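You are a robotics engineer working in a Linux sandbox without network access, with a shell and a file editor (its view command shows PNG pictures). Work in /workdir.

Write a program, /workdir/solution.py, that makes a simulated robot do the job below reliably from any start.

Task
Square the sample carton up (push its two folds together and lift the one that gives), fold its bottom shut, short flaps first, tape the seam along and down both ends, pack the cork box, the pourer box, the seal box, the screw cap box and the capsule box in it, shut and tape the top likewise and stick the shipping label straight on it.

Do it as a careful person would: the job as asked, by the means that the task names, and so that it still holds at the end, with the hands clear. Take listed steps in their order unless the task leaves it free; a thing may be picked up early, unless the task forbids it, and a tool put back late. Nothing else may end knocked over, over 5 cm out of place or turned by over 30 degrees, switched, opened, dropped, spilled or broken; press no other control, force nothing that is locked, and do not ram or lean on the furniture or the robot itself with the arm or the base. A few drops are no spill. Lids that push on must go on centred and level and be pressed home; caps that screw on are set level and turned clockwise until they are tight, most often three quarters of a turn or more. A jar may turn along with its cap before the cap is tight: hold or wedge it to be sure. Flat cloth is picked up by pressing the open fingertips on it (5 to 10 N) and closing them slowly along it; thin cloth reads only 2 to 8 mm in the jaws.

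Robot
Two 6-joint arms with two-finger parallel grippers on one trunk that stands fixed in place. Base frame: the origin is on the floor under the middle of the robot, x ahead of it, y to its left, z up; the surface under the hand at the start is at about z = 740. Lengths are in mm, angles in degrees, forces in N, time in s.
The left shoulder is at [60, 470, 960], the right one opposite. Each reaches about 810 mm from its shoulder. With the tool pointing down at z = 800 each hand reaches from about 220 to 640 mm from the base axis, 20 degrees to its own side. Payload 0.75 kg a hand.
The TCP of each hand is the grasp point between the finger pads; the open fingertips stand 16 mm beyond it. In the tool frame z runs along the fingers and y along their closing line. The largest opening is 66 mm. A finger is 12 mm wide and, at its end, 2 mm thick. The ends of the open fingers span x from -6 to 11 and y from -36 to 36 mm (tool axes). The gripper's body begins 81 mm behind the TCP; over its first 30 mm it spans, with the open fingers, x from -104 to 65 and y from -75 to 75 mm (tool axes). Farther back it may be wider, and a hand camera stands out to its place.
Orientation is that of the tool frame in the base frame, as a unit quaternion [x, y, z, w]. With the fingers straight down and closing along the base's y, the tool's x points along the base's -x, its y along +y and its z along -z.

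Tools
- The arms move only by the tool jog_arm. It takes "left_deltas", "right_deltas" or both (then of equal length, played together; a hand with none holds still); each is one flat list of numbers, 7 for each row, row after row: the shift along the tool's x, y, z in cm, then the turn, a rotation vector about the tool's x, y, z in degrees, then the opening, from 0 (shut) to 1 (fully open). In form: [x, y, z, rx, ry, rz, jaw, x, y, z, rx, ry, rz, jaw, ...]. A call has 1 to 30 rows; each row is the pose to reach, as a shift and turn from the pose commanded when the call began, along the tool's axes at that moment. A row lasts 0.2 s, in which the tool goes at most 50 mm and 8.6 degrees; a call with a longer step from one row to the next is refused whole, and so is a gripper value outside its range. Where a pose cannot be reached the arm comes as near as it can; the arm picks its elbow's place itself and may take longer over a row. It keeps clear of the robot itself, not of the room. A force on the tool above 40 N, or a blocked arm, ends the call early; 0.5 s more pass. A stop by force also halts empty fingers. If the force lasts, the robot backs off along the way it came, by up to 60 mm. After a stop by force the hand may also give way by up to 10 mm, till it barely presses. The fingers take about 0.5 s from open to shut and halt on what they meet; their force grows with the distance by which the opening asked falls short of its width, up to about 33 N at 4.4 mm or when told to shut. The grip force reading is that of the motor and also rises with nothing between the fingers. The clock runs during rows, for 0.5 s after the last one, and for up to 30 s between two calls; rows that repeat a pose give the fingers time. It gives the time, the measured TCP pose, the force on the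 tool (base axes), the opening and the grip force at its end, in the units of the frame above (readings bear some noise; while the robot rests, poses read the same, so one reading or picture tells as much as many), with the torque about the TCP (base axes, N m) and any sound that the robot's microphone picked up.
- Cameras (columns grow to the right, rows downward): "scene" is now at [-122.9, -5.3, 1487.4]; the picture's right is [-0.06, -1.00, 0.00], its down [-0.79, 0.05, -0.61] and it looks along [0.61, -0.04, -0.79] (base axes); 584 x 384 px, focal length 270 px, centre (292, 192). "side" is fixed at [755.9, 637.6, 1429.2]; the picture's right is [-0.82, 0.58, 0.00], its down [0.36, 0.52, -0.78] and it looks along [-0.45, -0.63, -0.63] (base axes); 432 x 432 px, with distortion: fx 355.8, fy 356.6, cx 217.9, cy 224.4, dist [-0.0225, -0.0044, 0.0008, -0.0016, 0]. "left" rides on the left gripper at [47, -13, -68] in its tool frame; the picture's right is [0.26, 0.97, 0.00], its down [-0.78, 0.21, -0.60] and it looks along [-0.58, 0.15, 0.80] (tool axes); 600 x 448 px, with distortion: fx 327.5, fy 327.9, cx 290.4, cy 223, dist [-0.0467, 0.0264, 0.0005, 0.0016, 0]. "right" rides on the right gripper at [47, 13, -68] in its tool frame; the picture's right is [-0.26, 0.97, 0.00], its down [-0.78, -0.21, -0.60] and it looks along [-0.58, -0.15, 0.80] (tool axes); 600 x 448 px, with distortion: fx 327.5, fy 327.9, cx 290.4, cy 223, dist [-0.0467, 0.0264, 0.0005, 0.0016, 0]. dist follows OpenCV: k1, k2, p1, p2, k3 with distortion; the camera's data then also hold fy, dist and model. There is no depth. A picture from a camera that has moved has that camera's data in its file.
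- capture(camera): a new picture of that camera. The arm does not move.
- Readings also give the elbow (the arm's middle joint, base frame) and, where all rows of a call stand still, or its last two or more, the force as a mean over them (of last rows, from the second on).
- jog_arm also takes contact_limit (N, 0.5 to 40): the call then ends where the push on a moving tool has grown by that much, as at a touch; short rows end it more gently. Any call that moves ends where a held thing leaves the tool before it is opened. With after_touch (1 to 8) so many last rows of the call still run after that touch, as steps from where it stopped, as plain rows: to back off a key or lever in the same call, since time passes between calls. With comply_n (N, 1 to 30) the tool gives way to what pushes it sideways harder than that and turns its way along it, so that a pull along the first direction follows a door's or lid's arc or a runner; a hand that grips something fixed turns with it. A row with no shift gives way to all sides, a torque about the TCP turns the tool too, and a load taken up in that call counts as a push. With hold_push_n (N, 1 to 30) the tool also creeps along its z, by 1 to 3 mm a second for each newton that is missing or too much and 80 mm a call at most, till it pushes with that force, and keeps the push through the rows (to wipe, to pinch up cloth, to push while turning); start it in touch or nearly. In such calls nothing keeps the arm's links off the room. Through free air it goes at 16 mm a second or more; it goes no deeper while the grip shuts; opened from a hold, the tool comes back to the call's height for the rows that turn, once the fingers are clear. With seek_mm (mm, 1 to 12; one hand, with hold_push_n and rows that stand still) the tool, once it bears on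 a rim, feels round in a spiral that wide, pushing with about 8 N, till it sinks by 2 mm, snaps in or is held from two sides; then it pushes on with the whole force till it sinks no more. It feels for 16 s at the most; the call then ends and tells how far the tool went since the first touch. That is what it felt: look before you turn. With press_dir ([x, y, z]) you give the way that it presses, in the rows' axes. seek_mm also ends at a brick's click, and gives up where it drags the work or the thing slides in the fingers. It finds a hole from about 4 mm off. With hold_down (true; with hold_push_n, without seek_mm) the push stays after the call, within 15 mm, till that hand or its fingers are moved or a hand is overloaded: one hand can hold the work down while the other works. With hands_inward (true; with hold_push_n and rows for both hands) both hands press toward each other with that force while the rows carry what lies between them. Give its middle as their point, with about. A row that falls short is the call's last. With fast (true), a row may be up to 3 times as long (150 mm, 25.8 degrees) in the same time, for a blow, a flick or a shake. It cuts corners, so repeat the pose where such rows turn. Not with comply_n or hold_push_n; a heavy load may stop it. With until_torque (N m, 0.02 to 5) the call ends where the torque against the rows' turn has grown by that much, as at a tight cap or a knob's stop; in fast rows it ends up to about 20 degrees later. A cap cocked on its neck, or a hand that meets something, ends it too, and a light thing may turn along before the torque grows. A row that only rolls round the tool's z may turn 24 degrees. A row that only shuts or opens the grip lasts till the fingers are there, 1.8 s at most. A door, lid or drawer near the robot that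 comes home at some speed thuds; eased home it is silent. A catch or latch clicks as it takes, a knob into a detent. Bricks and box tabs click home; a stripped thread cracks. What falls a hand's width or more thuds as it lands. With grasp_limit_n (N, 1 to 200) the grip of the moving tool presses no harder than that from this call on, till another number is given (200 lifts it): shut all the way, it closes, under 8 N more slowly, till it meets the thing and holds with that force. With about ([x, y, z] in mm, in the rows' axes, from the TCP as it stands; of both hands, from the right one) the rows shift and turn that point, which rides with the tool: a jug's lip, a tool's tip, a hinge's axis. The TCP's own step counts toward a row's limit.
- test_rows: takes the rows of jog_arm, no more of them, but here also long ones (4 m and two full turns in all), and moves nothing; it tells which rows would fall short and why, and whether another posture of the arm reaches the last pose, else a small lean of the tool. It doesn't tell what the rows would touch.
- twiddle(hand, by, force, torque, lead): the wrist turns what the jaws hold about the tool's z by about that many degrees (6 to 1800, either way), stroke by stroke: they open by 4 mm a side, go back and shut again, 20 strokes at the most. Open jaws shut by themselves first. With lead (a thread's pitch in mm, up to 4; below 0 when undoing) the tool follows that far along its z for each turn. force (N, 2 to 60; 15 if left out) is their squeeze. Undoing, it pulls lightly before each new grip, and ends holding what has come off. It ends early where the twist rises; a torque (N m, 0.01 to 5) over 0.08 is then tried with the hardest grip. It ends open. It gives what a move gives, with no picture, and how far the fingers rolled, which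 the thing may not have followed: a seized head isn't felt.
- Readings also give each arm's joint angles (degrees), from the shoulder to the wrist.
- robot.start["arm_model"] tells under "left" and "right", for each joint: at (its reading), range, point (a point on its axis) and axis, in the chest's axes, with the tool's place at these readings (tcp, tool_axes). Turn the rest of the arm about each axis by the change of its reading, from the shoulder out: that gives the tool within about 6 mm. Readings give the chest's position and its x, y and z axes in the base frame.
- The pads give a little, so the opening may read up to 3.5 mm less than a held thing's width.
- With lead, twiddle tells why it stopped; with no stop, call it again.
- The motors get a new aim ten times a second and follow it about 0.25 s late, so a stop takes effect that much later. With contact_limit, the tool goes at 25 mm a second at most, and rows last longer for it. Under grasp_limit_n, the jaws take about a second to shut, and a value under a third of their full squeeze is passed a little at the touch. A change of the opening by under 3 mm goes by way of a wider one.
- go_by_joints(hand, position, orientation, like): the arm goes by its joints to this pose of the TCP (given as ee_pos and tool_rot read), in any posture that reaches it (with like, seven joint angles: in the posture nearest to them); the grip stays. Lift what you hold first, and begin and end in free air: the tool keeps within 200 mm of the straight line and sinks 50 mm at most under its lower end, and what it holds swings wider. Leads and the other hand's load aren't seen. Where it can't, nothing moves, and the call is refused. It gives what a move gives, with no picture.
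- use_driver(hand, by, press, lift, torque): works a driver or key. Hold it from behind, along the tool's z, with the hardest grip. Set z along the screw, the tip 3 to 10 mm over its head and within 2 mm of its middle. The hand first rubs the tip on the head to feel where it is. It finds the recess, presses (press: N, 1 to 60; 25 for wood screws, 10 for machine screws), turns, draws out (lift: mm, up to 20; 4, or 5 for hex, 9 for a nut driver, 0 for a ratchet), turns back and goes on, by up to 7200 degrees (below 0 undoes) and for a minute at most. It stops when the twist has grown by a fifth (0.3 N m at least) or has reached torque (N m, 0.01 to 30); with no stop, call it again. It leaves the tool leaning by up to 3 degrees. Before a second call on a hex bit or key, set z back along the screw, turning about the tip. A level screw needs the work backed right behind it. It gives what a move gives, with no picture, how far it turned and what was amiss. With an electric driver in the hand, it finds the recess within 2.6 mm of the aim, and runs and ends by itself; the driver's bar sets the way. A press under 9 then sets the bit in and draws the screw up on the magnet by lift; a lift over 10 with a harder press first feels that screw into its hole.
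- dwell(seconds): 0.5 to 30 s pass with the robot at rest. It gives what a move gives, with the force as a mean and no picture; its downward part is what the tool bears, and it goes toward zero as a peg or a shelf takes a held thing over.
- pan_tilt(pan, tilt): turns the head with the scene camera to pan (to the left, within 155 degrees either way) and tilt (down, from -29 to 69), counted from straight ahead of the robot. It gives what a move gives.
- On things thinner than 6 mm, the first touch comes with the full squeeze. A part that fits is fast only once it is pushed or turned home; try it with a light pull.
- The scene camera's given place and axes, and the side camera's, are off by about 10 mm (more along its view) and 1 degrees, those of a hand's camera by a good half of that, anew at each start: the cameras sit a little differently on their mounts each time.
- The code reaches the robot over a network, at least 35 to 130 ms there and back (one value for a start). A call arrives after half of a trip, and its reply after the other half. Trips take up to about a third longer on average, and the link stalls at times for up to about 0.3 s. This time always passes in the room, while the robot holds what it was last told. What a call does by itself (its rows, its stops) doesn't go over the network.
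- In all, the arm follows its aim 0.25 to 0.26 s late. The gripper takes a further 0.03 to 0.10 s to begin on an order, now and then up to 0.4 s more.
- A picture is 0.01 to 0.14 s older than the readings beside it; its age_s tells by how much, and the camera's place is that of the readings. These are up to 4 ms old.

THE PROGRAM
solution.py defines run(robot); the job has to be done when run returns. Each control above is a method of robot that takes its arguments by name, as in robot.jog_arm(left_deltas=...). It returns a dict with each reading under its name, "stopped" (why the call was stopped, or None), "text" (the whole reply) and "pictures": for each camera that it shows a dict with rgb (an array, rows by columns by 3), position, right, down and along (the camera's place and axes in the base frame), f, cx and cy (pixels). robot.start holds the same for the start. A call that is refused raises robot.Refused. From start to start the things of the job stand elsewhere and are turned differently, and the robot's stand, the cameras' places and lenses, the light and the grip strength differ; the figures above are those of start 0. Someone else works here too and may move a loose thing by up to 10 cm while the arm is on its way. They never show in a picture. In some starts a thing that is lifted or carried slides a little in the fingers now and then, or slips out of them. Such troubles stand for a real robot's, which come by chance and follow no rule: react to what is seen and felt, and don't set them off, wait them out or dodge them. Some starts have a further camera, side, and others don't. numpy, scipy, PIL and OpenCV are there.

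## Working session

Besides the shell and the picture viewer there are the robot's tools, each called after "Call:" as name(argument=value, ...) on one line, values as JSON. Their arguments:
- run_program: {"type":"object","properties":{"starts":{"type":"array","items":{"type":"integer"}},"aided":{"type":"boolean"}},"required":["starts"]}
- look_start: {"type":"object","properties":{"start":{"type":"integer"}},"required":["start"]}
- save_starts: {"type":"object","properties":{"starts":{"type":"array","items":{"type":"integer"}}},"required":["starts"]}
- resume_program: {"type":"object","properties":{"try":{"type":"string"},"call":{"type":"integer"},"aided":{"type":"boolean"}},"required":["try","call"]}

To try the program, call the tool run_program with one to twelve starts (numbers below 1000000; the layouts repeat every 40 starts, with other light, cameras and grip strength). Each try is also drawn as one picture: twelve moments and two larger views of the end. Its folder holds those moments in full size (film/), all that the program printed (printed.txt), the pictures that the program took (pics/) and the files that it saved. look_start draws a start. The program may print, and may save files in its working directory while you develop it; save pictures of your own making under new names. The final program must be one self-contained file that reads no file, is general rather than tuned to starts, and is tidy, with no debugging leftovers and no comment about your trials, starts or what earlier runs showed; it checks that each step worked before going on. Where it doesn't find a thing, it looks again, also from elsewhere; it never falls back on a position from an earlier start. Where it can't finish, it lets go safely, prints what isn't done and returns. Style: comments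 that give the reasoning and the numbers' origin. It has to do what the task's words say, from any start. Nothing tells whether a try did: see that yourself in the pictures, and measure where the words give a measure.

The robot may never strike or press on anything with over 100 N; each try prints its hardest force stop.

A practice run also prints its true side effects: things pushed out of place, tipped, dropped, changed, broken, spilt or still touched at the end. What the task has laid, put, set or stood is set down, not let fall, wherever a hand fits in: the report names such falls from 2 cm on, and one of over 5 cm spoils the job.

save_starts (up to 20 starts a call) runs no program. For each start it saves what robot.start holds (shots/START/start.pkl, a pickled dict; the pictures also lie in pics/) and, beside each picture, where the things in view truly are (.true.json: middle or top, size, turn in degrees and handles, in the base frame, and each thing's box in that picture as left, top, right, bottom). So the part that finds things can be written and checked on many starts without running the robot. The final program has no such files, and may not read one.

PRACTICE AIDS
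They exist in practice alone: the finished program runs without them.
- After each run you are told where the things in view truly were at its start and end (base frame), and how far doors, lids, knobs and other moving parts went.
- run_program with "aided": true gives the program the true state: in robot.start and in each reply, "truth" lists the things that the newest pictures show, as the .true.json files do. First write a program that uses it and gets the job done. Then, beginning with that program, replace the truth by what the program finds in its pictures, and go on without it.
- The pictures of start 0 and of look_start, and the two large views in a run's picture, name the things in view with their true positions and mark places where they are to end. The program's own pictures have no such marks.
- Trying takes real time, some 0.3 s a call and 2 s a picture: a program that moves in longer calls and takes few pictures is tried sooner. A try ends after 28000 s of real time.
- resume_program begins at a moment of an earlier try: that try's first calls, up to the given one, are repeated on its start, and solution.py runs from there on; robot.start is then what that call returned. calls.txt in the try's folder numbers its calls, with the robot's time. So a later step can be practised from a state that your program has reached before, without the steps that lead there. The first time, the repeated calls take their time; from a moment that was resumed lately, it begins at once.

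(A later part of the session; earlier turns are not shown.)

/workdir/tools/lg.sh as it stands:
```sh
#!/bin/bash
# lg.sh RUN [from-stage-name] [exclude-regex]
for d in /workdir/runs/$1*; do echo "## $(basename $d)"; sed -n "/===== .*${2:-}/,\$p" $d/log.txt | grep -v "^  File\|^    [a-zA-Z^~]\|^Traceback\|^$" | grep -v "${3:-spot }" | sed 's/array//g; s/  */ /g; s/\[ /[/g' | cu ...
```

```bash
cd /workdir && cat src/look.py src/shapes.py src/pack.py
```

```text
from plan import *
from shapes import *
from scipy.spatial import ConvexHull

PARKED = {"left": np.radians([35, -25, 100, 0, 75, 0]), "right": np.radians([-35, -25, 100, 0, 75, 0])}
PLATFORM = lattice((0, 158), (-700, 700), (833, 836), step=25)

def stated(picture):
    return pose(picture["position"], np.column_stack([picture[key] for key in ("right", "down", "along")]))

def nudge(x):
    return pose(x[:3], Rot.from_rotvec(x[3:], degrees=True).as_matrix())

def ball(P, radius):
    return (np.asarray(P)[:, None] + radius * np.vstack([np.eye(3), -np.eye(3), 0.58 * cuboid((2, 2, 2))])).reshape(-1, 3)

def travel(a, b):
    """How far apart two places (x, y, yaw) are, in mm at about 60 mm from their middle."""
    return np.hypot(a[0] - b[0], a[1] - b[1]) + abs(wrap(a[2] - b[2], 180))

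class Looker(Mover):
    def __init__(self, robot):
        super().__init__(robot)
        self.casts, self.askew, self.where, self.carton = {}, np.eye(4), {}, None
        self.mount = {h: inv(self.tcp(h)) @ stated(self.call("capture", camera=h)["pictures"][h]) for h in HANDS}

    def put(self, name, x):
        self.where[name], self.things[name] = np.array(x, float), bulk(name, x)

    def take(self, name):
        del self.where[name], self.things[name]

    def place(self, C):
        self.carton, self.things["carton"] = C, C.blocks()

    def blockers(self, camera):
        clusters = [PLATFORM]
        for h in HANDS:
            T, joints, _ = fk(h, self.joints(h), True)
            finger = ball(FINGER + [0, self.opening(h) / 2, 0], 4 if h == camera else 9)
            clusters += [apply(T, finger), apply(T, finger * [1, -1, 1])]
            if h != camera:
                clusters += [apply(T, ball(PALM, 12)), ball(joints[2:4], 62), ball(joints[1:3], 62), ball([joints[0] - 110 * UP], 110)]
        return clusters

    def view(self, camera):
        picture = self.call("capture", camera=camera)["pictures"][camera]
        T = self.tcp(camera) @ self.mount[camera] if camera in HANDS else stated(picture) @ self.askew
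        view = View(picture, T, self.blockers(camera), self.casts, camera)
        view.joints = self.joints(camera) if camera in HANDS else None
        self.keep(view, picture)
        return view

    def keep(self, view, picture):
        pass

    def eyeing(self, h, target, azimuth, pitch, distance, roll):
        """The posture in which this hand's camera looks at the target, if the arm can take it with room to spare."""
        R = aimed(heading(target - SHOULDER[h]) + azimuth, pitch, roll - 90)
        T = pose(target - distance * R[:, 2], R) @ inv(self.mount[h])
        return ik(h, T) if self.ease(h, [T]) > 12 else None

    def outlooks(self, h, target, distances, gap_, count):
        rng, room, shape, pool = np.random.default_rng(self.calls), self.room(), self.shape(h), []
        for azimuth, pitch, distance, roll in rng.uniform([-75, 28, distances[0], -180], [75, 88, distances[1], 180], (4000, 4)):
            q = self.eyeing(h, np.asarray(target, float), azimuth, pitch, distance, roll)
            if q is not None and self.clearance(h, q, shape, room) > gap_ and self.apart(h, q, shape) > gap_ + 20:
                pool.append(q)
            if len(pool) == count:
                break
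        if not pool:
            raise Stuck(f"the {h} hand's camera cannot get a view of {np.round(target)}")
        return pool

    def peek(self, h, target, distances=(230, 380)):
        self.go(h, min(self.outlooks(h, target, distances, 45, 40), key=lambda q: np.abs(q - self.goal[h]).max()))
        return self.view(h)

    def tour(self, h, target, count):
        """Views of the target from postures as unlike each other as may be, taken in an order that keeps the ways short."""
        pool = self.outlooks(h, target, (240, 480), 65, 120)
        unlike = cdist(*[np.multiply(pool, [2, 2, 2, 1, 1.5, 0.7])] * 2)
        chosen, views = [unlike.sum(0).argmax()], []
        while len(chosen) < count:
            chosen.append(unlike[chosen].min(0).argmax())
        while chosen:
            chosen.sort(key=lambda k: -np.abs(pool[k] - self.goal[h]).max())
            self.go(h, pool[chosen.pop()])
            views.append(self.view(h))
        return views

    def park(self, *hands):
        for h in hands or HANDS:
            self.go(h, PARKED[h], jaw=1.0)

    def aim_head(self, target):
        eye = np.subtract(target, self.robot.start["pictures"]["scene"]["position"])
        self.call("pan_tilt", pan=float(heading(eye)), tilt=float(min(68, np.degrees(np.arctan2(-eye[2], np.hypot(*eye[:2]))))))

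    def calibrate(self, views):
        """Fit the arms' and cameras' errors so that all views agree on the flat carton's outline."""
        arm = [2, 0.5, 0.5, 4, 1.5, 1, 4, 4, 4, 4, 6, 0.5, 0.5, 0.5]
        part = {"left": slice(9, 23), "right": slice(23, 37)}
        given, rough = [view.T for view in views], self.where["flat carton"]

        def camera(view, T, x):
            if view.camera not in HANDS:
                return T @ nudge(x[3:9])
            e = x[part[view.camera]]
            return shifted(fk(view.camera, view.joints + np.radians(e[:6])), [*e[6:8], 0]) @ self.mount[view.camera] @ nudge(e[8:])

        fit = refine(views, lambda x: moved(on_table(rough + x[:3]), THINGS["flat carton"].parts), np.zeros(37),
                     np.array([60, 60, 10, 10, 10, 20, 1, 1, 1] + 2 * arm), (70, 35, 14, 5, 2.5), lambda x: [camera(*pair, x) for pair in zip(views, given)])
        self.note("calibration", np.round(fit.x[[9, 12, 13, 19, 23, 26, 27, 33]], 1), fit.support * 100)
        if fit.support < 0.8:
            return False
        self.askew = self.askew @ nudge(fit.x[3:9])
        for h in HANDS:
            e = fit.x[part[h]]
            self.recalibrate(h, self.offset[h] + np.radians(e[:6]), SHOULDER[h] - RATED_SHOULDER[h] + [*e[6:8], 0])
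            self.mount[h] = self.mount[h] @ nudge(e[8:])
        self.put("flat carton", rough + fit.x[:3])
        return True

    def uncluttered(self, view, name):
        """The view without what may be taken for this thing, or stands in front of it."""
        P = np.r_[self.where[name][:2], TABLE + 20] if name in self.where else None
        nearer = lambda blocks: P is not None and Blocks(blocks).distance(np.linspace(view.T[:3, 3], P, 40)) < 50
        alike = {"capsule": ("label", "leaflet"), "label": ("leaflet",), "gun": ("leaflet",)}.get(name, ())
        return view.behind([apply(T, cuboid(np.add(size, 6))) for other, blocks in self.things.items() for T, size in blocks
                            if other in alike or other == "carton" and nearer(blocks)])

    def spot(self, name, views, sure=0.5):
        """Bring the thing's place up to date from these views; returns how far off it was, or None if they don't show it."""
        thing, old = THINGS[name], self.where.get(name)
        views = [self.uncluttered(view, name) for view in views]
        fit = old is not None and refine(views, lambda x: moved(on_table(x), thing.parts), old, np.array([15, 15, 15.0]))
        if not fit or fit.support < 0.7:
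            area = thing.area if old is None else old[:2, None] + [-140, 140]
            fit = max([f for f in (fit, find(views, thing.parts, area, thing.yaws, around=thing.around)) if f], key=lambda f: f.support, default=None)
        self.note("spot " + name, fit and np.round(fit.x), fit and fit.support * 100)
        if not fit or fit.support < sure:
            return None
        if old is None:
            self.put(name, fit.x)
            return np.inf
        self.put(name, [*fit.x[:2], old[2] + wrap(fit.x[2] - old[2], 180)])
        return travel(old, fit.x)

    def fit_carton(self, views, blocks, guesses, leeway):
        """Fit a carton made of blocks(the rest of x) at the place x[:3], from each guess in turn; if it isn't there, look up to 140 mm around."""
        shape, first, best = lambda x: moved(on_table(x), cardboard(blocks(x[3:]))), np.array(guesses[0], float), Fit(None, -1, None)

        def starts():
            yield from guesses
            for place in candidates(views, cardboard(blocks(first[3:])), first[:2, None] + [-140, 140], first[2] + np.arange(-45, 46, 5), 2):
                yield np.r_[place, first[3:]]

        for x in starts():
            best = max(best, refine(views, shape, x, np.array([15, 15, 10, *leeway]), (25, 10, 5, 2.5)), key=lambda fit: fit.support)
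            if best.support > 0.72:
                break
        self.note("carton", np.round(best.x, 1), best.support * 100)
        return best

    def spot_carton(self, views):
        """Bring the standing carton's place up to date, and note how its flaps stand."""
        C = self.carton
        limp = C.rim == BOTTOM_UP and not any(C.flaps)
        guesses = [[C.x, C.y, C.yaw + more, C.skew + more, *C.flaps] for more in (0, 10, 20)[:1 + 2 * limp]]
        fit = self.fit_carton(views, lambda x: [(shifted(T, -TABLE * UP), size) for T, size in Carton(0, 0, 0, C.rim, x[1:], x[0]).blocks()],
                              guesses, [8 if limp else 2, 5, 5, 5, 5])
        if fit.support < 0.5:
            return None
        self.place(C.placed(*fit.x[:4]))
        self.flaps_seen = fit.x[4:]
        return travel([C.x, C.y, C.yaw], fit.x) + abs(C.yaw - fit.x[2])

    def glance(self, *hands):
        return [self.view(camera) for camera in ("scene", *hands)]

    def seek(self, name, h):
        """Find a thing with the scene camera and this hand's, from other places if need be."""
        (x0, x1), (y0, y1) = THINGS[name].area
        rng, known = np.random.default_rng(0), self.where.pop(name, None)
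        for k in range(6):
            target = known[:2] if k < 2 and known is not None else rng.uniform([max(x0, 280), max(y0, -100 if h == "left" else -700)], [min(x1, 560), min(y1, 380)])
            if self.spot(name, [self.peek(h, [*target, TABLE + 20], (280, 460)), self.view("scene")]) is not None:
                return
        raise Stuck(f"the {name} is nowhere to be seen")

    def map_table(self, views):
        """The table's outline: the hull of the largest patch that shows its colour."""
        cell, low = 8.0, np.array([120.0, -900.0])
        grid = low + cell * np.moveaxis(np.indices((100, 185)), 0, -1)
        kinds = np.array([view.kinds_at(np.dstack([grid, np.full(grid.shape[:2], TABLE)])) for view in views])
        blue = (kinds == KINDS.index("table")).sum(0) > np.isin(kinds, [KINDS.index(kind) for kind in ("dark", "grey")]).sum(0)
        _, patches, stats, _ = cv2.connectedComponentsWithStats(cv2.morphologyEx(blue.astype(np.uint8), cv2.MORPH_OPEN, np.ones((3, 3))))
        areas = stats[:, cv2.CC_STAT_AREA]
        self.rims = ConvexHull(grid[(patches > 0) & (areas[patches] > 0.1 * areas[1:].max())]).equations

    def inside_table(self, P):
        return -(np.atleast_2d(P)[:, :2] @ self.rims[:, :2].T + self.rims[:, 2]).max()

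    def survey(self):
        self.things = {"unseen": [(pose([820, -290, 870]), [500, 700, 280]), (pose([500, -100, 770]), [700, 1400, 100])]}
        self.aim_head([440, -130, TABLE])
        self.park()
        for attempt in range(3):
            views = [self.view("scene")]
            if None in [self.spot(name, views, 0.2) for name in ("flat carton", "leaflet")]:
                self.aim_head([440, (-330, 70, -130)[attempt], TABLE])
                continue
            self.things["unseen"] = self.things["unseen"][-1:]
            for h in HANDS:
                views += self.tour(h, apply(on_table(self.where["flat carton"]), [85 - 70 * (h == "left"), 0, 0]), 10)
                self.park(h)
            if self.calibrate(views):
                break
        else:
            raise Stuck("the cameras do not agree on the carton")
        views = [self.peek("left", [x, 220, TABLE], (330, 460)) for x in (300, 480)]
        self.park("left")
        views.append(self.view("scene"))
        self.map_table(views)
        for name in THINGS:
            if self.spot(name, views[-1:] if name in ("gun", "leaflet") else views) is None:
                self.seek(name, "right" if name in ("gun", "leaflet", "flat carton") else "left")
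        del self.things["unseen"]
from sight import *

CARDBOARD = ("card", "tape")

HINGE = 3.7

def lying_blocks(angle):
    """The carton lying on a long wall, from that wall's middle, with its short walls at this angle (2 when flat): each wall, and its flaps."""
    A, B, side = np.array([-120, 0, HINGE]), np.array([120, 0, HINGE]), 170 * np.array([cosd(angle), 0, sind(angle)])
    blocks = []
    for p, q, height in ((A, B, LONG_WALL), (B, B + side, SHORT_WALL), (B + side, A + side, LONG_WALL), (A + side, A, SHORT_WALL)):
        T = pose((p + q) / 2, ry(-np.arctan2(q[2] - p[2], q[0] - p[0]))) @ pose([0, 0, -2.1])
        blocks += [(T, [np.linalg.norm(q - p) + more, height + flaps, CARD]) for more, flaps in ((1.2, 0), (-5.2, 2 * FLAP))]
    return blocks

def cardboard(blocks):
    return [Part(CARDBOARD, apply(T, cuboid(size))) for T, size in blocks]

def drum(x, y, radius, low, high):
    return np.array([[x + radius * cosd(a), y + radius * sind(a), z] for a in range(0, 360, 15) for z in (low, high)])

def ground(*patches):
    return [Part(("table",), corners(xs, ys, (0, 1))) for xs, ys in patches]

BOXES = {"cork": (90, 50, 38), "pourer": (100, 48, 40), "seal": (70, 45, 34), "screw cap": (92, 50, 36), "capsule": (85, 42, 40)}
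BOX_COLOURS = {"cork": ("red",), "pourer": ("blue",), "seal": ("green",), "screw cap": ("yellow",), "capsule": ("white", "grey")}
LABEL = (114.0, 76.0)

# parts: what is seen of it; area and yaws: where it is looked for; around: what has to show beside it.
Thing = namedtuple("Thing", "parts area yaws around", defaults=((),))
THINGS = {
    "flat carton": Thing(cardboard(lying_blocks(2)), ((200, 640), (-400, 120)), np.arange(-150, -29, 4)),
    "leaflet": Thing([Part(("white", "grey", *CARDBOARD), np.array([[x, y, z] for x, z in ((0, 0), (32, 60), (35, 66)) for y in (-210, 210)]), loose=(4, 5))],
                     ((520, 820), (-470, -80)), np.arange(-32, 33, 4), ground(((-40, -8), (-210, 210)), ((-20, 60), (225, 260)), ((-20, 60), (-260, -225)))),
    "label": Thing([Part(("white",), cuboid((*LABEL, 0.2)) + [0, 0, 75])], ((400, 780), (-150, 380)), np.arange(-78, 79, 6),
                   [Part(("dark", "grey"), corners(xs, ys, (70, 75))) for xs, ys in (((62, 84), (-55, 55)), ((-30, 80), (43, 58)), ((-30, 80), (-58, -43)))]),
    "gun": Thing([Part(("red", "yellow", *CARDBOARD), drum(-103, 61, 53.5, 5, 54)), Part(("red",), corners((-295, -163), (23, 45), (15, 43)))],
                 ((400, 850), (-850, -330)), np.arange(-60, 73, 4)),
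    **{name: Thing([Part(BOX_COLOURS[name], cuboid(size) + [0, 0, size[2] / 2])], ((150, 760), (-330, 500)), np.arange(0, 180, 10),
                   ground(((-size[0], size[0]), (-size[0], size[0]))) * (name == "capsule")) for name, size in BOXES.items()}}

def gun_frame(x):
    return on_table(x, 29) @ pose([0, 0, 0], np.diag([1, -1, -1]))

def bulk(name, x):
    """The blocks that a thing at (x, y, yaw) fills."""
    T = on_table(x)
    if name in BOXES:
        return [(on_table(x, BOXES[name][2] / 2), BOXES[name])]
    if name == "gun":
        return [(gun_frame(x) @ B, size) for B, size in GUN]
    if name == "label":
        return [(T @ pose([26, 0, 37.5]), [120, 122, 75]), (T @ pose([0, 0, 73]), [*LABEL, 4])]
    if name == "leaflet":
        return [(T @ pose([0, 0, 0], ry(np.radians(26))) @ pose([45, 0, 152]), [94, 426, 304])]
    return [(T @ pose([85, 0, 7]), [412, 273, 14])]
from carry import *

FLOOR = CARD + 3.5
BOX_WEIGHT = 1.0
# u of the middle, v of the edge that lands first, side toward which the box lies from that edge, what it stands on, and the tilt that mostly suits.
Slot = namedtuple("Slot", "u v side under tilt")
SLOTS = {"cork": Slot(55, -25, 1, None, 30), "pourer": Slot(55, -24, 1, "cork", 30), "seal": Slot(-48, 30, 1, None, 0),
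         "screw cap": Slot(-50, -6, -1, None, 0), "capsule": Slot(-49, -7, -1, "screw cap", 0)}
# end: which way round; tilt along the box and lean across it; slack: how much wider than the box the jaws open.
Grip = namedtuple("Grip", "end tilt lean slack", defaults=(0, 17))

def grips(tilts, leans=(0,)):
    return [Grip(end, tilt, lean, slack) for lean in leans for slack in ((17, 10) if lean == 0 else (20,)) for tilt in tilts for end in (0, 1)]

ANY_GRIP = grips((0, 15, -15, 30, -30, 42, -42, 52, -52), (0, 12, -12, 22, -22))

def grip_on_box(name, tilt, lean=0):
    return pose([0, 0, BOXES[name][2] / 2 - 5 - abs(lean) / 4], rx(np.radians(lean)) @ aimed(0, 90 - tilt))

def jaw_for(name, slack):
    return min(1.0, (BOXES[name][1] + slack) / 66)

def pick_way(name, x, grip):
    T = on_table(x, BOXES[name][2] / 2) @ pose([0, 0, 0], yawed(180 * grip.end)) @ grip_on_box(name, grip.tilt, grip.lean)
    return [shifted(T, 55 * UP), shifted(T, 20 * UP), T]

def in_slot(C, name, roll, reverse):
    slot, (_, width, height) = SLOTS[name], BOXES[name]
    edge = C.T @ pose([slot.u, slot.v, FLOOR + (BOXES[slot.under][2] if slot.under else 0) - C.rim], rx(np.radians(slot.side * roll)))
    return edge @ pose([0, slot.side * width / 2, height / 2], yawed(180 * reverse))

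def slot_way(C, name, tilt, roll, reverse, lean):
    """From the slot up to above the flaps; on the way the hand leans by `lean` toward its own end of the carton, which spares reach."""
    T = shifted(in_slot(C, name, roll, reverse) @ grip_on_box(name, tilt), 3 * UP)
    rise = TABLE + UPRIGHT + FLAP + 55 + lean / 2 - T[2, 3]
    leans = -lean * np.array([0, 0, 0, 0, 0.15, 0.35, 0.55, 0.8, 1])
    return [shifted(swung(T, T[:3, 3], C.v, a), z * UP - 1.6 * a * C.u) for z, a in zip(np.linspace(0, rise, 9), leans)]

class Packer(Carrier):
    def slot_plan(self, name, C):
        """The reserve, the hand's tilt and its way into the box's slot. The walls are taken thick, so no point slips through them."""
        walls = [(C.hinge(k) @ pose([0, -25, FLAP - 100]), [LENGTH + 100, 50, 200]) for k in range(4)]
        room = Blocks(FIXED + walls + [(in_slot(C, n, 0, 0), BOXES[n]) for n in list(BOXES)[:list(BOXES).index(name)]])
        hand, best = hand_points(BOXES[name][1] + 8), (-2, None, None)
        for tilt, reverse, lean, roll in product((0, 8, 26, 33, 40, -8), (0, 1), (0, 12, 24, 36), range(0, 33, 3)):
            way = slot_way(C, name, tilt, roll, reverse, lean)
            value = self.rate("left", way, hand, room, best[0] + 0.4)
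            if value > best[0] + 0.4:
                box = skin([(inv(grip_on_box(name, tilt)), BOXES[name])], 35)
                value = min(value, *(room.distance(apply(T, box)) for T in way[1:]))
            if value > best[0] + 0.4:
                best = (value, tilt, way)
        return best

    def best_grip(self, h, name, x, options, room, enough=6):
        return best_of(options, lambda grip, floor: self.rate(h, pick_way(name, x, grip), hand_points(66 * jaw_for(name, grip.slack)), room, floor), enough)

    def holds(self, h, name):
        return abs(self.opening(h) - (BOXES[name][1] - 2)) < 4.5

    def pick(self, h, name, options):
        """Take the box with one of these grips and return that; None if the box has moved to where none will do, or didn't stay in the hand."""
        for _ in range(4):
            value, grip = self.best_grip(h, name, self.where[name], options, self.room([name]))
            if value < -1:
                return None
            self.go(h, pick_way(name, self.where[name], grip)[0], jaw=jaw_for(name, grip.slack))
            self.settle(h, tol=1.5)
            off = self.spot(name, self.glance(h))
            if off is None:
                self.seek(name, h)
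            elif off < 12:
                break
        else:
            return None
        way = pick_way(name, self.where[name], grip)
        self.note("pick " + name, grip, value)
        if not self.move(**{h: way}, step=14):
            self.grip(**{h: 0.0}, hold=4)
            if self.holds(h, name):
                self.held[h], self.load[h] = skin([(inv(grip_on_box(name, grip.tilt)), BOXES[name])], 30), (BOX_WEIGHT, np.zeros(3))
                if not self.move(**{h: way[0]}, step=20) and self.holds(h, name):
                    self.take(name)
                    return grip
        self.empty(h, jaw_for(name, 17))
        self.move(**{h: way[0]}, step=20)
        self.seek(name, h)

    def empty(self, h, jaw):
        self.held[h], self.load[h] = np.zeros((0, 3)), None
        self.grip(**{h: jaw}, hold=2)

    def release(self, h, name, way):
        """Lower the box along the way (given from its end), let go and come back."""
        self.go(h, way[-1])
        self.settle(h, tol=1.5)
        self.watch("over")
        self.move(**{h: way[-2::-1]}, step=22)
        self.watch("down")
        self.empty(h, jaw_for(name, 8))
        self.move(**{h: way[1:]}, step=30)

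    def pack(self, name):
        _, tilt, way = self.slot_plan(name, self.carton)
        options = grips([tilt + off for off in (0, -6, 6, -12, 12)])
        for _ in range(4):
            grip = self.pick("left", name, options)
            if grip:
                break
            self.stage(name)
        dip = BOXES[name][0] / 2 * sind(abs(grip.tilt - tilt))
        self.release("left", name, [shifted(T, dip * UP) for T in way])

    def free_spot(self, h, name, tilt):
        """Where this hand can set the box down, held at this tilt, so that the left hand can take it from there as it needs to. The left hand also keeps it out of the way."""
        room, final = self.room([name]), h == "left"
        later = self.room([name, "flat carton"], carton=self.packing.blocks()) if final else room
        taken = Blocks([block for other, blocks in self.things.items() if other != name for block in blocks])
        next_grips = grips([SLOTS[name].tilt] if final else [0, 20, -20])[:6 - 4 * final]

        def rate(option, floor):
            x, own = option[0], bulk(name, option[0])
            outline = skin(own, 25)
            value = min(taken.distance(outline) - 12, self.inside_table(outline), Blocks(own).distance(self.keep_out) - 6 if final else 99)
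            if value > max(floor, 0):
                value = min(value, self.best_grip(h, name, x, [option[1]], room)[0])
            if value > max(floor, 0):
                value = min(value, self.best_grip("left", name, x, next_grips, later, 10)[0])
            return value

        spots = sorted(product(range(200, 620, 20), range(100, 460, 20) if final else range(-100, 140, 20)),
                       key=lambda p: np.hypot(p[0] - 400, 1.5 * (p[1] - 400)) * final - p[1] * (not final))
        spots = [p for p in spots if min(taken.distance(np.array([[*p, TABLE + 10]])) - 33, self.inside_table(np.array(p)) - 21) > 0]
        return self.choose(f"set the {name} box aside", (((*p, yaw), Grip(0, tilt, 0, 8)) for p in spots for yaw in range(0, 360, 30)), rate, 9)

    def stage(self, name):
        """Set a box aside; where the left hand can't get it, the right one first hands it over by way of the table."""
        for _ in range(5):
            room = self.room([name])
            values = {h: self.best_grip(h, name, self.where[name], ANY_GRIP, room)[0] for h in HANDS}
            h = "left" if values["left"] >= min(2, values["right"]) else "right"
            if h == "right":
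                self.park("left")
            grip = self.pick(h, name, ANY_GRIP)
            if grip:
                x, down = self.free_spot(h, name, grip.tilt)
                self.release(h, name, [shifted(T, (1 + abs(grip.lean) / 4) * UP) for T in pick_way(name, x, down)[::-1]])
                self.put(name, x)
                if self.spot(name, self.glance(h)) is None:
                    self.seek(name, h)
                if h == "left":
                    return
                self.park(h)
        raise Stuck(f"the {name} box cannot be moved")

    def clear(self):
        """Set aside the boxes that lie where the carton or the hands have to go, the easiest to take first."""
        for _ in range(10):
            names = [name for name in BOXES if name in self.where and Blocks(self.things[name]).distance(self.keep_out) < 6]
            if not names:
                return
            self.stage(max(names, key=lambda name: min(6, self.best_grip("left", name, self.where[name], ANY_GRIP, self.room([name]))[0]) + self.where[name][1] / 1e3))
        raise Stuck("there is no room for the boxes")
```

```bash
cd /workdir && W=200 tools/lg.sh 068 close_bottom | head -90; cat tmp/e3.py | head -60; cat dev/dbg2.py dev/dbg3.py
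```

```text
## 068_start1
174 ===== 5 close_bottom t 290.4 cpu 16
184 v60 carton [359.2 -129.3 -90.4 0.6 -0.1 -0.7 -0.3 -0.4] 85.6
184 true c[360, -130, 876] yaw -90.3 tilt 0.1 th 89.4 [0, 0, 0, 0]
186 watch down lF[-3,-2,-9] rF[-2,9,-7] c[366, -130, 876] yaw -86.3 tilt 0.2 th 114.4 [35, 13, -4, -15]
187 force {'left': [-1.9, 11.0, 31.0]}
188 REPLY stopped in row 2 (left hand): the force on the tool passed its limit at 40 N (the readings are from after the stop); the commanded pose is now the measured one []
189 watch settled lF[0,0,0] rF[0,0,0] c[352, -127, 876] yaw -86.3 tilt 0.2 th 117.6 [46, 5, -2, -25]
191 watch clamp lF[0,0,0] rF[0,-1,0] c[356, -123, 877] yaw -89.4 tilt 0.1 th 119.0 [22, 5, -1, -12]
193 watch turned lF[-1,1,-6] rF[0,-2,1] c[352, -124, 876] yaw -90.0 tilt 0.2 th 120.3 [37, -5, 13, -20]
195 watch 40 lF[0,-1,-6] rF[-3,7,-3] c[313, -123, 876] yaw -108.4 tilt 0.2 th 133.6 [37, -10, 17, -28]
197 watch 90 lF[0,0,-6] rF[1,-5,3] c[308, -125, 876] yaw -113.0 tilt 0.1 th 134.5 [36, -9, 15, -27]
199 watch open lF[3,-2,-6] rF[0,-4,3] c[329, -133, 876] yaw -111.8 tilt 0.3 th 131.7 [32, 0, 3, -22]
201 watch 40 lF[0,1,1] rF[0,-4,3] c[369, -115, 884] yaw -137.4 tilt 7.0 th 131.3 [21, 0, 0, -13]
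203 watch 90 lF[3,-2,-13] rF[-1,-3,2] c[382, -123, 876] yaw -141.3 tilt 0.2 th 135.0 [27, 0, -1, -19]
205 watch off lF[2,-3,-12] rF[-1,-6,3] c[396, -139, 878] yaw -133.1 tilt 1.0 th 124.3 [27, -1, -3, -15]
209 v73 carton [471.8 -194.2 -43.5 0.1 87. 87. 51.2 46.5] 6.5
209 true c[441, -138, 911] yaw -104.9 tilt 17.2 th 96.0 [26, -1, -6, -13]
212 v75 carton [500.4 -63.3 -90. -0.1 87. 87. 48. 44.3] 1.3
212 true c[454, 122, 974] yaw 174.5 tilt 67.6 th 69.2 [2, -1, -5, -13]
215 v77 carton [394.5 -113. -73.4 -0.1 87. 87. 47.3 49.1] 1.5
215 true c[452, 122, 973] yaw 174.6 tilt 67.2 th 69.2 [2, -1, -5, -13]
 ~~~~~~~~~~~~~~~^^
arms.Stuck: the carton is not standing as it should
## 068_start10
166 ===== 5 close_bottom t 272.0 cpu 14
173 v51 carton [360. -131. -90.4 4.2 0.1 5.9 -1. -0.9] 83.6
173 true c[361, -128, 876] yaw -89.8 tilt 0.1 th 84.7 [0, 0, 0, 0]
174 force {'right': [-0.2, -9.0, 29.5]}
175 watch down lF[0,-8,-11] rF[1,8,-12] c[370, -129, 876] yaw -85.3 tilt 0.0 th 103.0 [40, 34, -7, -8]
176 REPLY stopped in row 2 (right hand): the force on the tool passed its limit at 40 N (the readings are from after the stop); the commanded pose is now the measured one []
177 watch settled lF[0,0,0] rF[0,0,0] c[371, -129, 876] yaw -85.1 tilt 0.1 th 102.5 [46, 36, -7, -10]
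179 watch clamp lF[1,0,0] rF[0,1,0] c[376, -128, 876] yaw -87.0 tilt 0.1 th 102.2 [22, 32, -6, -3]
180 REPLY stopped in row 8 (left hand): the arm was blocked; the commanded pose is now the measured one []
 ~~~~~~~~~~~~~~~^^
arms.Stuck: a long flap does not give
## 068_start4
175 ===== 5 close_bottom t 282.6 cpu 13
185 v54 carton [366.9 -125.3 -90.4 -2.2 -1.6 -1.8 -0.9 0.1] 80.7
185 true c[365, -124, 876] yaw -89.8 tilt 0.1 th 90.5 [0, 0, 0, 0]
187 watch down lF[-1,6,0] rF[-2,3,-2] c[367, -129, 876] yaw -88.8 tilt 0.2 th 135.0 [2, 2, -1, -1]
191 watch settled lF[0,1,0] rF[-2,1,-1] c[366, -126, 877] yaw -89.7 tilt 0.3 th 135.0 [2, 2, -1, -1]
193 watch clamp lF[-1,-2,-1] rF[0,-5,0] c[351, -110, 877] yaw -91.2 tilt 0.2 th 133.1 [3, 2, -1, -1]
195 watch turned lF[0,-5,-6] rF[1,-4,-1] c[363, -109, 876] yaw -101.9 tilt 0.0 th 135.0 [4, 1, -1, -2]
197 watch 40 lF[-1,-5,-5] rF[0,6,-3] c[338, -123, 879] yaw -122.8 tilt 1.8 th 135.0 [2, 5, -2, 0]
198 force {'right': [-12.8, -9.2, 26.3]}
199 watch 90 lF[-1,-4,-5] rF[3,7,-14] c[365, -114, 875] yaw -119.8 tilt 2.3 th 128.5 [1, 10, -5, -5]
201 watch open lF[1,-4,-4] rF[0,4,-12] c[358, -125, 877] yaw -110.9 tilt 3.8 th 134.1 [1, 14, -8, -3]
203 watch 40 lF[5,-4,-3] rF[-2,13,-12] c[388, -132, 881] yaw -125.4 tilt 7.9 th 135.0 [1, 13, -8, -3]
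204 force {'left': [-8.9, 11.1, 24.2], 'right': [0.0, -10.1, 27.0]}
205 watch 90 lF[7,-7,-12] rF[-1,13,-12] c[395, -131, 877] yaw -131.5 tilt 6.1 th 135.0 [1, 11, -7, -4]
207 watch off lF[4,-2,-1] rF[0,2,0] c[405, -161, 920] yaw -124.3 tilt 27.1 th 114.8 [1, 3, -1, -9]
211 v67 carton [425.5 -250.1 -112.1 -0.2 87. 87. 48. 48.9] 10.1
211 true c[365, -166, 957] yaw -108.4 tilt 6.9 th 135.0 [0, 7, -3, -6]
214 v69 carton [435.2 -230. -58.5 0. 87. 87. 48. 47.9] 6.2
214 true c[320, -119, 946] yaw -90.5 tilt 8.7 th 90.5 [1, 5, 0, -7]
217 v71 carton [280.5 -243.6 -87.1 -0.4 87. 87. 47.8 48. ] 7.4
217 true c[274, -356, 996] yaw -79.6 tilt 33.8 th 71.8 [1, 4, -2, -7]
 ~~~~~~~~~~~~~~~^^
arms.Stuck: the carton is not standing as it should
import sys; sys.path.insert(0,'/workdir/dev')
from dbg import *
def shift(T,d): return pose(T[:3,3]+d,T[:3,:3])
class Stand:
    def __init__(s,c,yaw,rim=183): s.F=pose([c[0],c[1],740+rim],rz(np.radians(yaw)))
    def hand(s,h,pitch,roll):
        # roll 0: closing axis across the seam, dummy camera up; roll>0: near finger goes down
        k=1 if h=='left' else -1; p=np.radians(pitch)
        R=tool([k*np.cos(p),0,-np.sin(p)],xdir=[-k*np.sin(p),0,-np.cos(p)])
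        R=turn(R[:,2],k*roll)@R
        return R
    def at(s,h,R,p,finger,x=2.5):
        # finger: +1 near, -1 far (at roll 0)
        k=1 if h=='left' else -1
        return s.F@pose(np.array(p,float)-R@[x,-k*finger*33,16],R)
    def cradle(s,h,pitch,ov,v=50,low=33):
        k=1 if h=='left' else -1
        return s.at(h,s.hand(h,pitch,90*k),[-k*(123.5-ov),-k*v,-low],k)
    def comb(s,pitch,roll,v,r=52,z=0):
        return s.at('left',s.hand('left',pitch,roll),[-122+r,v,z],-1,x=2.5+6*np.cos(np.radians(roll)))
    def plates(s,fl,th=90):
        return tube_plates(s.F@pose([0,-85,-47],rx(np.radians(-90))),th,fl)
if __name__=='__main__':
    S=Stand((398,-126),-93); Fi=np.linalg.inv(S.F)
    def rep(tag,h,T,fl):
        pl=S.plates(fl); P=hand_points(T,66,False); d={k:box_distance(P,*b).min() for k,b in pl.items()}; k=sorted(d,key=d.get)[:2]
        print(tag,[(Fi@T@[2.5,y,16,1])[:3].round() for y in (33,-33)],[(a,round(d[a])) for a in k],[np.degrees(q).round() for q in ik_all(h,T) if margin(q)>0 and abs(q[3])<1.8])
    for p,f in ((5,10),(30,55),(60,92)):
        for h in HANDS: rep(f'{h} {p}',h,S.cradle(h,p,0),{'left bottom':f,'right bottom':f})
    for p,ro,v,a in ((40,90,-50,0),(34,65,-50,0),(34,35,-50,0),(34,0,-50,0),(36,-28,-48,0),(36,-28,0,15),(36,-28,50,68),(36,0,45,90)):
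        rep(f'comb {p} {ro} {v}','left',S.comb(p,ro,v),{'left bottom':93,'right bottom':93,'front bottom':a})
"""development helpers for the src/ modules: logging, checkpoints, truth"""
import sys; sys.path.insert(0,'/workdir/src')
import pickle, glob, os, time
from plan import *
np.set_printoptions(precision=2,suppress=True,linewidth=220,legacy='1.25')
CAL={8:{'right':([2.34,.14,-.35,-6.02,-.03,-.72],[1.65,3.24,.13,-.08,-.03,-.7]),'left':([.84,-.35,.45,-3.26,-1.66,.11],[.02,6.62,-6.75,-.18,-.38,.11])}}
TRUE={8:{'left':([1.05,-.52,.41,-3.25,-1.78,1.0],[-4.76,1.76,-.44]),'right':([1.88,.46,-.35,-6.0,-.01,-.85],[-2.11,4.27,0])}}
def recal(A,n=8):
    for h in HANDS: A.recalibrate(h,np.radians(TRUE[n][h][0]),np.array(TRUE[n][h][1]))
LOG=[]
def shot(A,cam,tag=''):
    r=A.call('capture',camera=cam); p=r['pictures'][cam]
    LOG.append(dict(n=A.calls,tag=tag,cam=cam,pic=p,q={h:A.joints(h) for h in HANDS},raw={h:A.read_joints(h) for h in HANDS},truth=r.get('truth'),op={h:A.opening(h) for h in HANDS}))
    pickle.dump(LOG,open('log.pkl','wb'))
    return r
def save(A,name):
    robot=A.robot; A.robot=None; run=os.path.basename(os.getcwd())
    pickle.dump({**A.__dict__,'_sh':dict(SHOULDER)},open(f'/workdir/ck/{run}_{name}.pkl','wb')); A.robot=robot
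    open("ck.txt","a").write(f"{run}_{name} call {A.calls} t {A.last[chr(116)]}\n")
def load(cls,robot,name):
    d=pickle.load(open(f'/workdir/ck/{name}.pkl','rb')); d=d if isinstance(d,dict) else d.__dict__
    st=robot.start
    if 'left_ee_pos' not in st: robot.start=d['last']
    A=cls(robot); SHOULDER.update(d.pop('_sh',{})); A.__dict__.update(d); A.robot=robot
    if 'left_ee_pos' in st: A.last=st
    return A
def push(A,h):
    q=A.joints(h); tau=STIFF*(q-A.goal[h])*1e3; J=jac(h,q); P=J[:3]+np.cross(J[3:].T,16*fk(h,q)[:3,2]).T
    w=np.array([1,1,1,.5,.5,.1])
    return np.linalg.lstsq(P.T*w[:,None],tau*w,rcond=None)[0]
def tube(wall,flaps):
    t=np.radians(wall); side=173*np.array([np.cos(t),0,np.sin(t)]); A,B=np.array([-122.,0,0]),np.array([122.,0,0]); out={}
    for name,a,b in (("front",A,B),("right",B,B+side),("back",B+side,A+side),("left",A+side,A)):
        x=unit(b-a); W=pose((a+b)/2,np.column_stack([x,[0,1,0],np.cross(x,[0,1,0])])); half=50.5 if name in('front','back') else 47.
        out[name+' wall']=W[:3,3]
        for end,s in (("top",1),("bottom",-1)):
            out[f'{name} {end} flap']=(W@pose([0,s*half,0],rx(s*np.radians(flaps.get(f'{name} {end} flap',0))))@pose([0,s*43,0]))[:3,3]
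    return out
def parts(truth): return {t['name'][14:] or 'front wall':t for t in truth if t['name'].startswith('sample carton') and 'centre' in t}
def true_frame(truth):
    """frame of the tube's middle: x from left to right wall, y toward the top, z front to back"""
    p=parts(truth); th=([p[k]['now'] for k in ('left wall','right wall') if k in p]+[180-p[k]['now'] for k in ('back wall',) if k in p]+[90])[0]
    fl={k:t['now'] for k,t in p.items() if k.endswith('flap')}; M=tube(th,fl); mid=(M['left wall']+M['right wall'])/2
    ks=[k for k in p if k in M]; assert len(ks)>2; a=np.array([M[k]-mid for k in ks]); b=np.array([p[k]['centre'] for k in ks],float)
    R=Rot.align_vectors(b-b.mean(0),a-a.mean(0))[0].as_matrix()
    return pose(b.mean(0)-R@a.mean(0),R),th,fl
def true_carton(truth):
    F,th,fl=true_frame(truth); up=F[2,1]>0; end='top' if up else 'bottom'
    names=['left','right']+(['back','front'] if up else ['front','back'])
    return Carton(F[0,3],F[1,3],heading(F[:3,0]),UPRIGHT if up else BOTTOM_UP,[fl.get(f'{n} {end} flap',-0.1) for n in names]),F,th
BOX={'cork':(90,50,38),'pourer':(100,48,40),'seal':(70,45,34),'screw cap':(92,50,36),'capsule':(85,42,40)}
def true_things(A,truth):
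    for t in truth:
        n=t['name']
        if n.endswith(' box'): A.things[n[:-4]]=[(pose(t['centre'],yawed(t['yaw'])),BOX[n[:-4]])]
        if n=='label feeder': A.things['feeder']=[(pose(t['centre'],yawed(t['yaw'])),[125,160,80])]
        if n=='leaflet': A.things['leaflet']=[(pose(t['centre'],yawed(t['yaw'])),t['size'])]
def state(A,tag,cam='scene'):
    r=shot(A,cam,tag); C,F,th=true_carton(r['truth'])
    print(A.calls,tag,*[f"{h[0]}F{push(A,h).round().astype(int).tolist()}".replace(' ','') for h in HANDS],f"c{F[:3,3].round().astype(int).tolist()} yaw {C.yaw:.1f} tilt {np.degrees(np.arccos(abs(F[2,1]))):.1f} th {th:.1f}",np.round(C.flaps).astype(int).tolist())
    return C,r
def gun_state(A,r,grip):
    for t in r['truth']:
        if 'gun' in t['name']:
            G=A.tcp('right')@inv(grip); c=apply(inv(G),t['centre'])-[-142,-52,0]
            return f"gun off {c.round()} op {A.opening('right')} F {push(A,'right').round()} e {gap(A.tcp('right'),A.want('right'))[1]:.1f}d"
    return f"no gun op {A.opening('right')} F {push(A,'right').round()}"
def force_at(A,h):
    q=A.joints(h); tau=STIFF*(q-A.goal[h])*1e3; J=jac(h,q); R=fk(h,q)[:3,:3]; P=J[:3]+np.cross(J[3:].T,R@A.point[h]).T
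    K=P@np.diag(1e-3/STIFF)@P.T
    return A.push[h]-np.linalg.solve(K,P@(q-A.goal[h]))
MOUNT={'left':pose([47,-13,-68],Rot.from_matrix(np.array([[.26,.97,0],[-.78,.21,-.6],[-.58,.15,.8]]).T).as_matrix()),'right':pose([47,13,-68],Rot.from_matrix(np.array([[-.26,.97,0],[-.78,-.21,-.6],[-.58,-.15,.8]]).T).as_matrix())}
def peek(A,h,target,az,els=(20,35,50),ds=(200,160,260),daz=(0,20,-20,40,-40)):
    def T(o):
        a,e,d,roll=o; R=aimed(az+a,e,roll)@rz(np.pi/2); return pose(np.asarray(target)-d*R[:,2],R)@inv(MOUNT[h])
    room=A.room(); sh=A.shape(h)
    o=A.choose('peek',[(a,e,d,r) for a in daz for e in els for d in ds for r in (0,180,90,-90)],lambda o,f:A.rate(h,[T(o)],sh,room,f,A.goal[OTHER[h]]),20)
    A.go(h,T(o)); return shot(A,h)
def true_boxes(A,truth):
    for t in truth:
        if t['name'].endswith(' box'): A.put(t['name'][:-4],pose(t['centre'],yawed(t['yaw'])))
def box_line(A,truth,names=None):
    C=A.carton; out=[]
    for t in truth:
        n=t['name'][:-4]
        if t['name'].endswith(' box') and (names is None or n in names): out.append(f"{n} {(apply(inv(C.T),t['centre'])+[0,0,C.rim]).round().astype(int).tolist()} y{wrap(t['yaw']-C.yaw,180):.0f} t{t['tilt']}")
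    return '; '.join(out)
def standing_carton(truth):
    t=[t for t in truth if t['name']=='sample carton'][0]; up=t['centre'][2]<835; p=parts(truth)
    c=np.array(t['centre'])+yawed(t['yaw'])[:,1]*(-86.5 if up else 86.5); end='top' if up else 'bottom'
    names=['left','right']+(['back','front'] if up else ['front','back'])
    return Carton(c[0],c[1],t['yaw'],UPRIGHT if up else BOTTOM_UP,[p.get(f'{n} {end} flap',{}).get('now',-0.4) for n in names]),t
def stand(A,tag,cam='scene'):
    r=shot(A,cam,tag); C,t=standing_carton(r['truth'])
    print(A.calls,tag,*[f"{h[0]}F{force_at(A,h).round().astype(int).tolist()}".replace(' ','') for h in HANDS],f"c({C.x:.0f},{C.y:.0f}) yaw {C.yaw:.0f} tilt {t['tilt']}",np.round(C.flaps).astype(int).tolist())
    return C,r
def true_gun(A,truth):
    from handle import lying,GUN
    t=[t for t in truth if 'gun' in t['name']][0]; G=lying(*t['centre'][:2],t['yaw'])@pose([142,52,0]); A.things['gun']=[(G@T,s) for T,s in GUN]; return G
def roller(A,tag):
    C,r=stand(A,tag); P=apply(inv(C.T),(A.tcp('right')@inv(A.gun))[:3,3]); W=apply(inv(C.T),(A.want('right')@inv(A.gun))[:3,3])
    print('      roller',P.round(),'want',W.round(),(force_at(A,'right')@C.T[:3,:3]).round(1),gun_state(A,r,A.gun)[:26],A.opening('right'))
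"""logging of views for offline work"""
import sys; sys.path[:0]=['/workdir/src','/workdir/dev']
from dbg2 import *
from look import *
class Logged:
    def call(self,name,**kw):
        r=super().call(name,**kw)
        if name=='capture': self.truth=r.get('truth')
        return r
    def keep(self,view,picture):
        i=len(glob.glob('view_*.pkl'))
        pickle.dump(dict(n=self.calls,cam=view.camera,pic=picture,last={k:v for k,v in self.last.items() if k not in('pictures','truth','text')},truth=self.truth,
             offset=dict(self.offset),sh=dict(SHOULDER),mount=dict(self.mount),askew=self.askew,casts=dict(self.casts),carton=self.carton,where=dict(self.where),things=dict(self.things)),open(f'view_{i:03d}.pkl','wb'))
    def note(self,what,best=None,top=None):
        log(self.calls,f'v{len(glob.glob("view_*.pkl"))-1}',what,best,None if not top else round(top,1))
    def report(self,reply):
        extra=[l for l in reply["text"].split("\n") if not l.startswith(("t:","left_","left joints","right_","right joints","chest","head","stops so","stopped in"))]
        big={h:reply[h+'_force'] for h in HANDS if np.linalg.norm(reply[h+'_force'])>28}
        if big: log(self.calls,'  force',big)
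        if extra or reply["stopped"]: log(self.calls,'REPLY',reply["stopped"],extra)
def log(*a):
    with open('log.txt','a') as f: print(*a,file=f)
```

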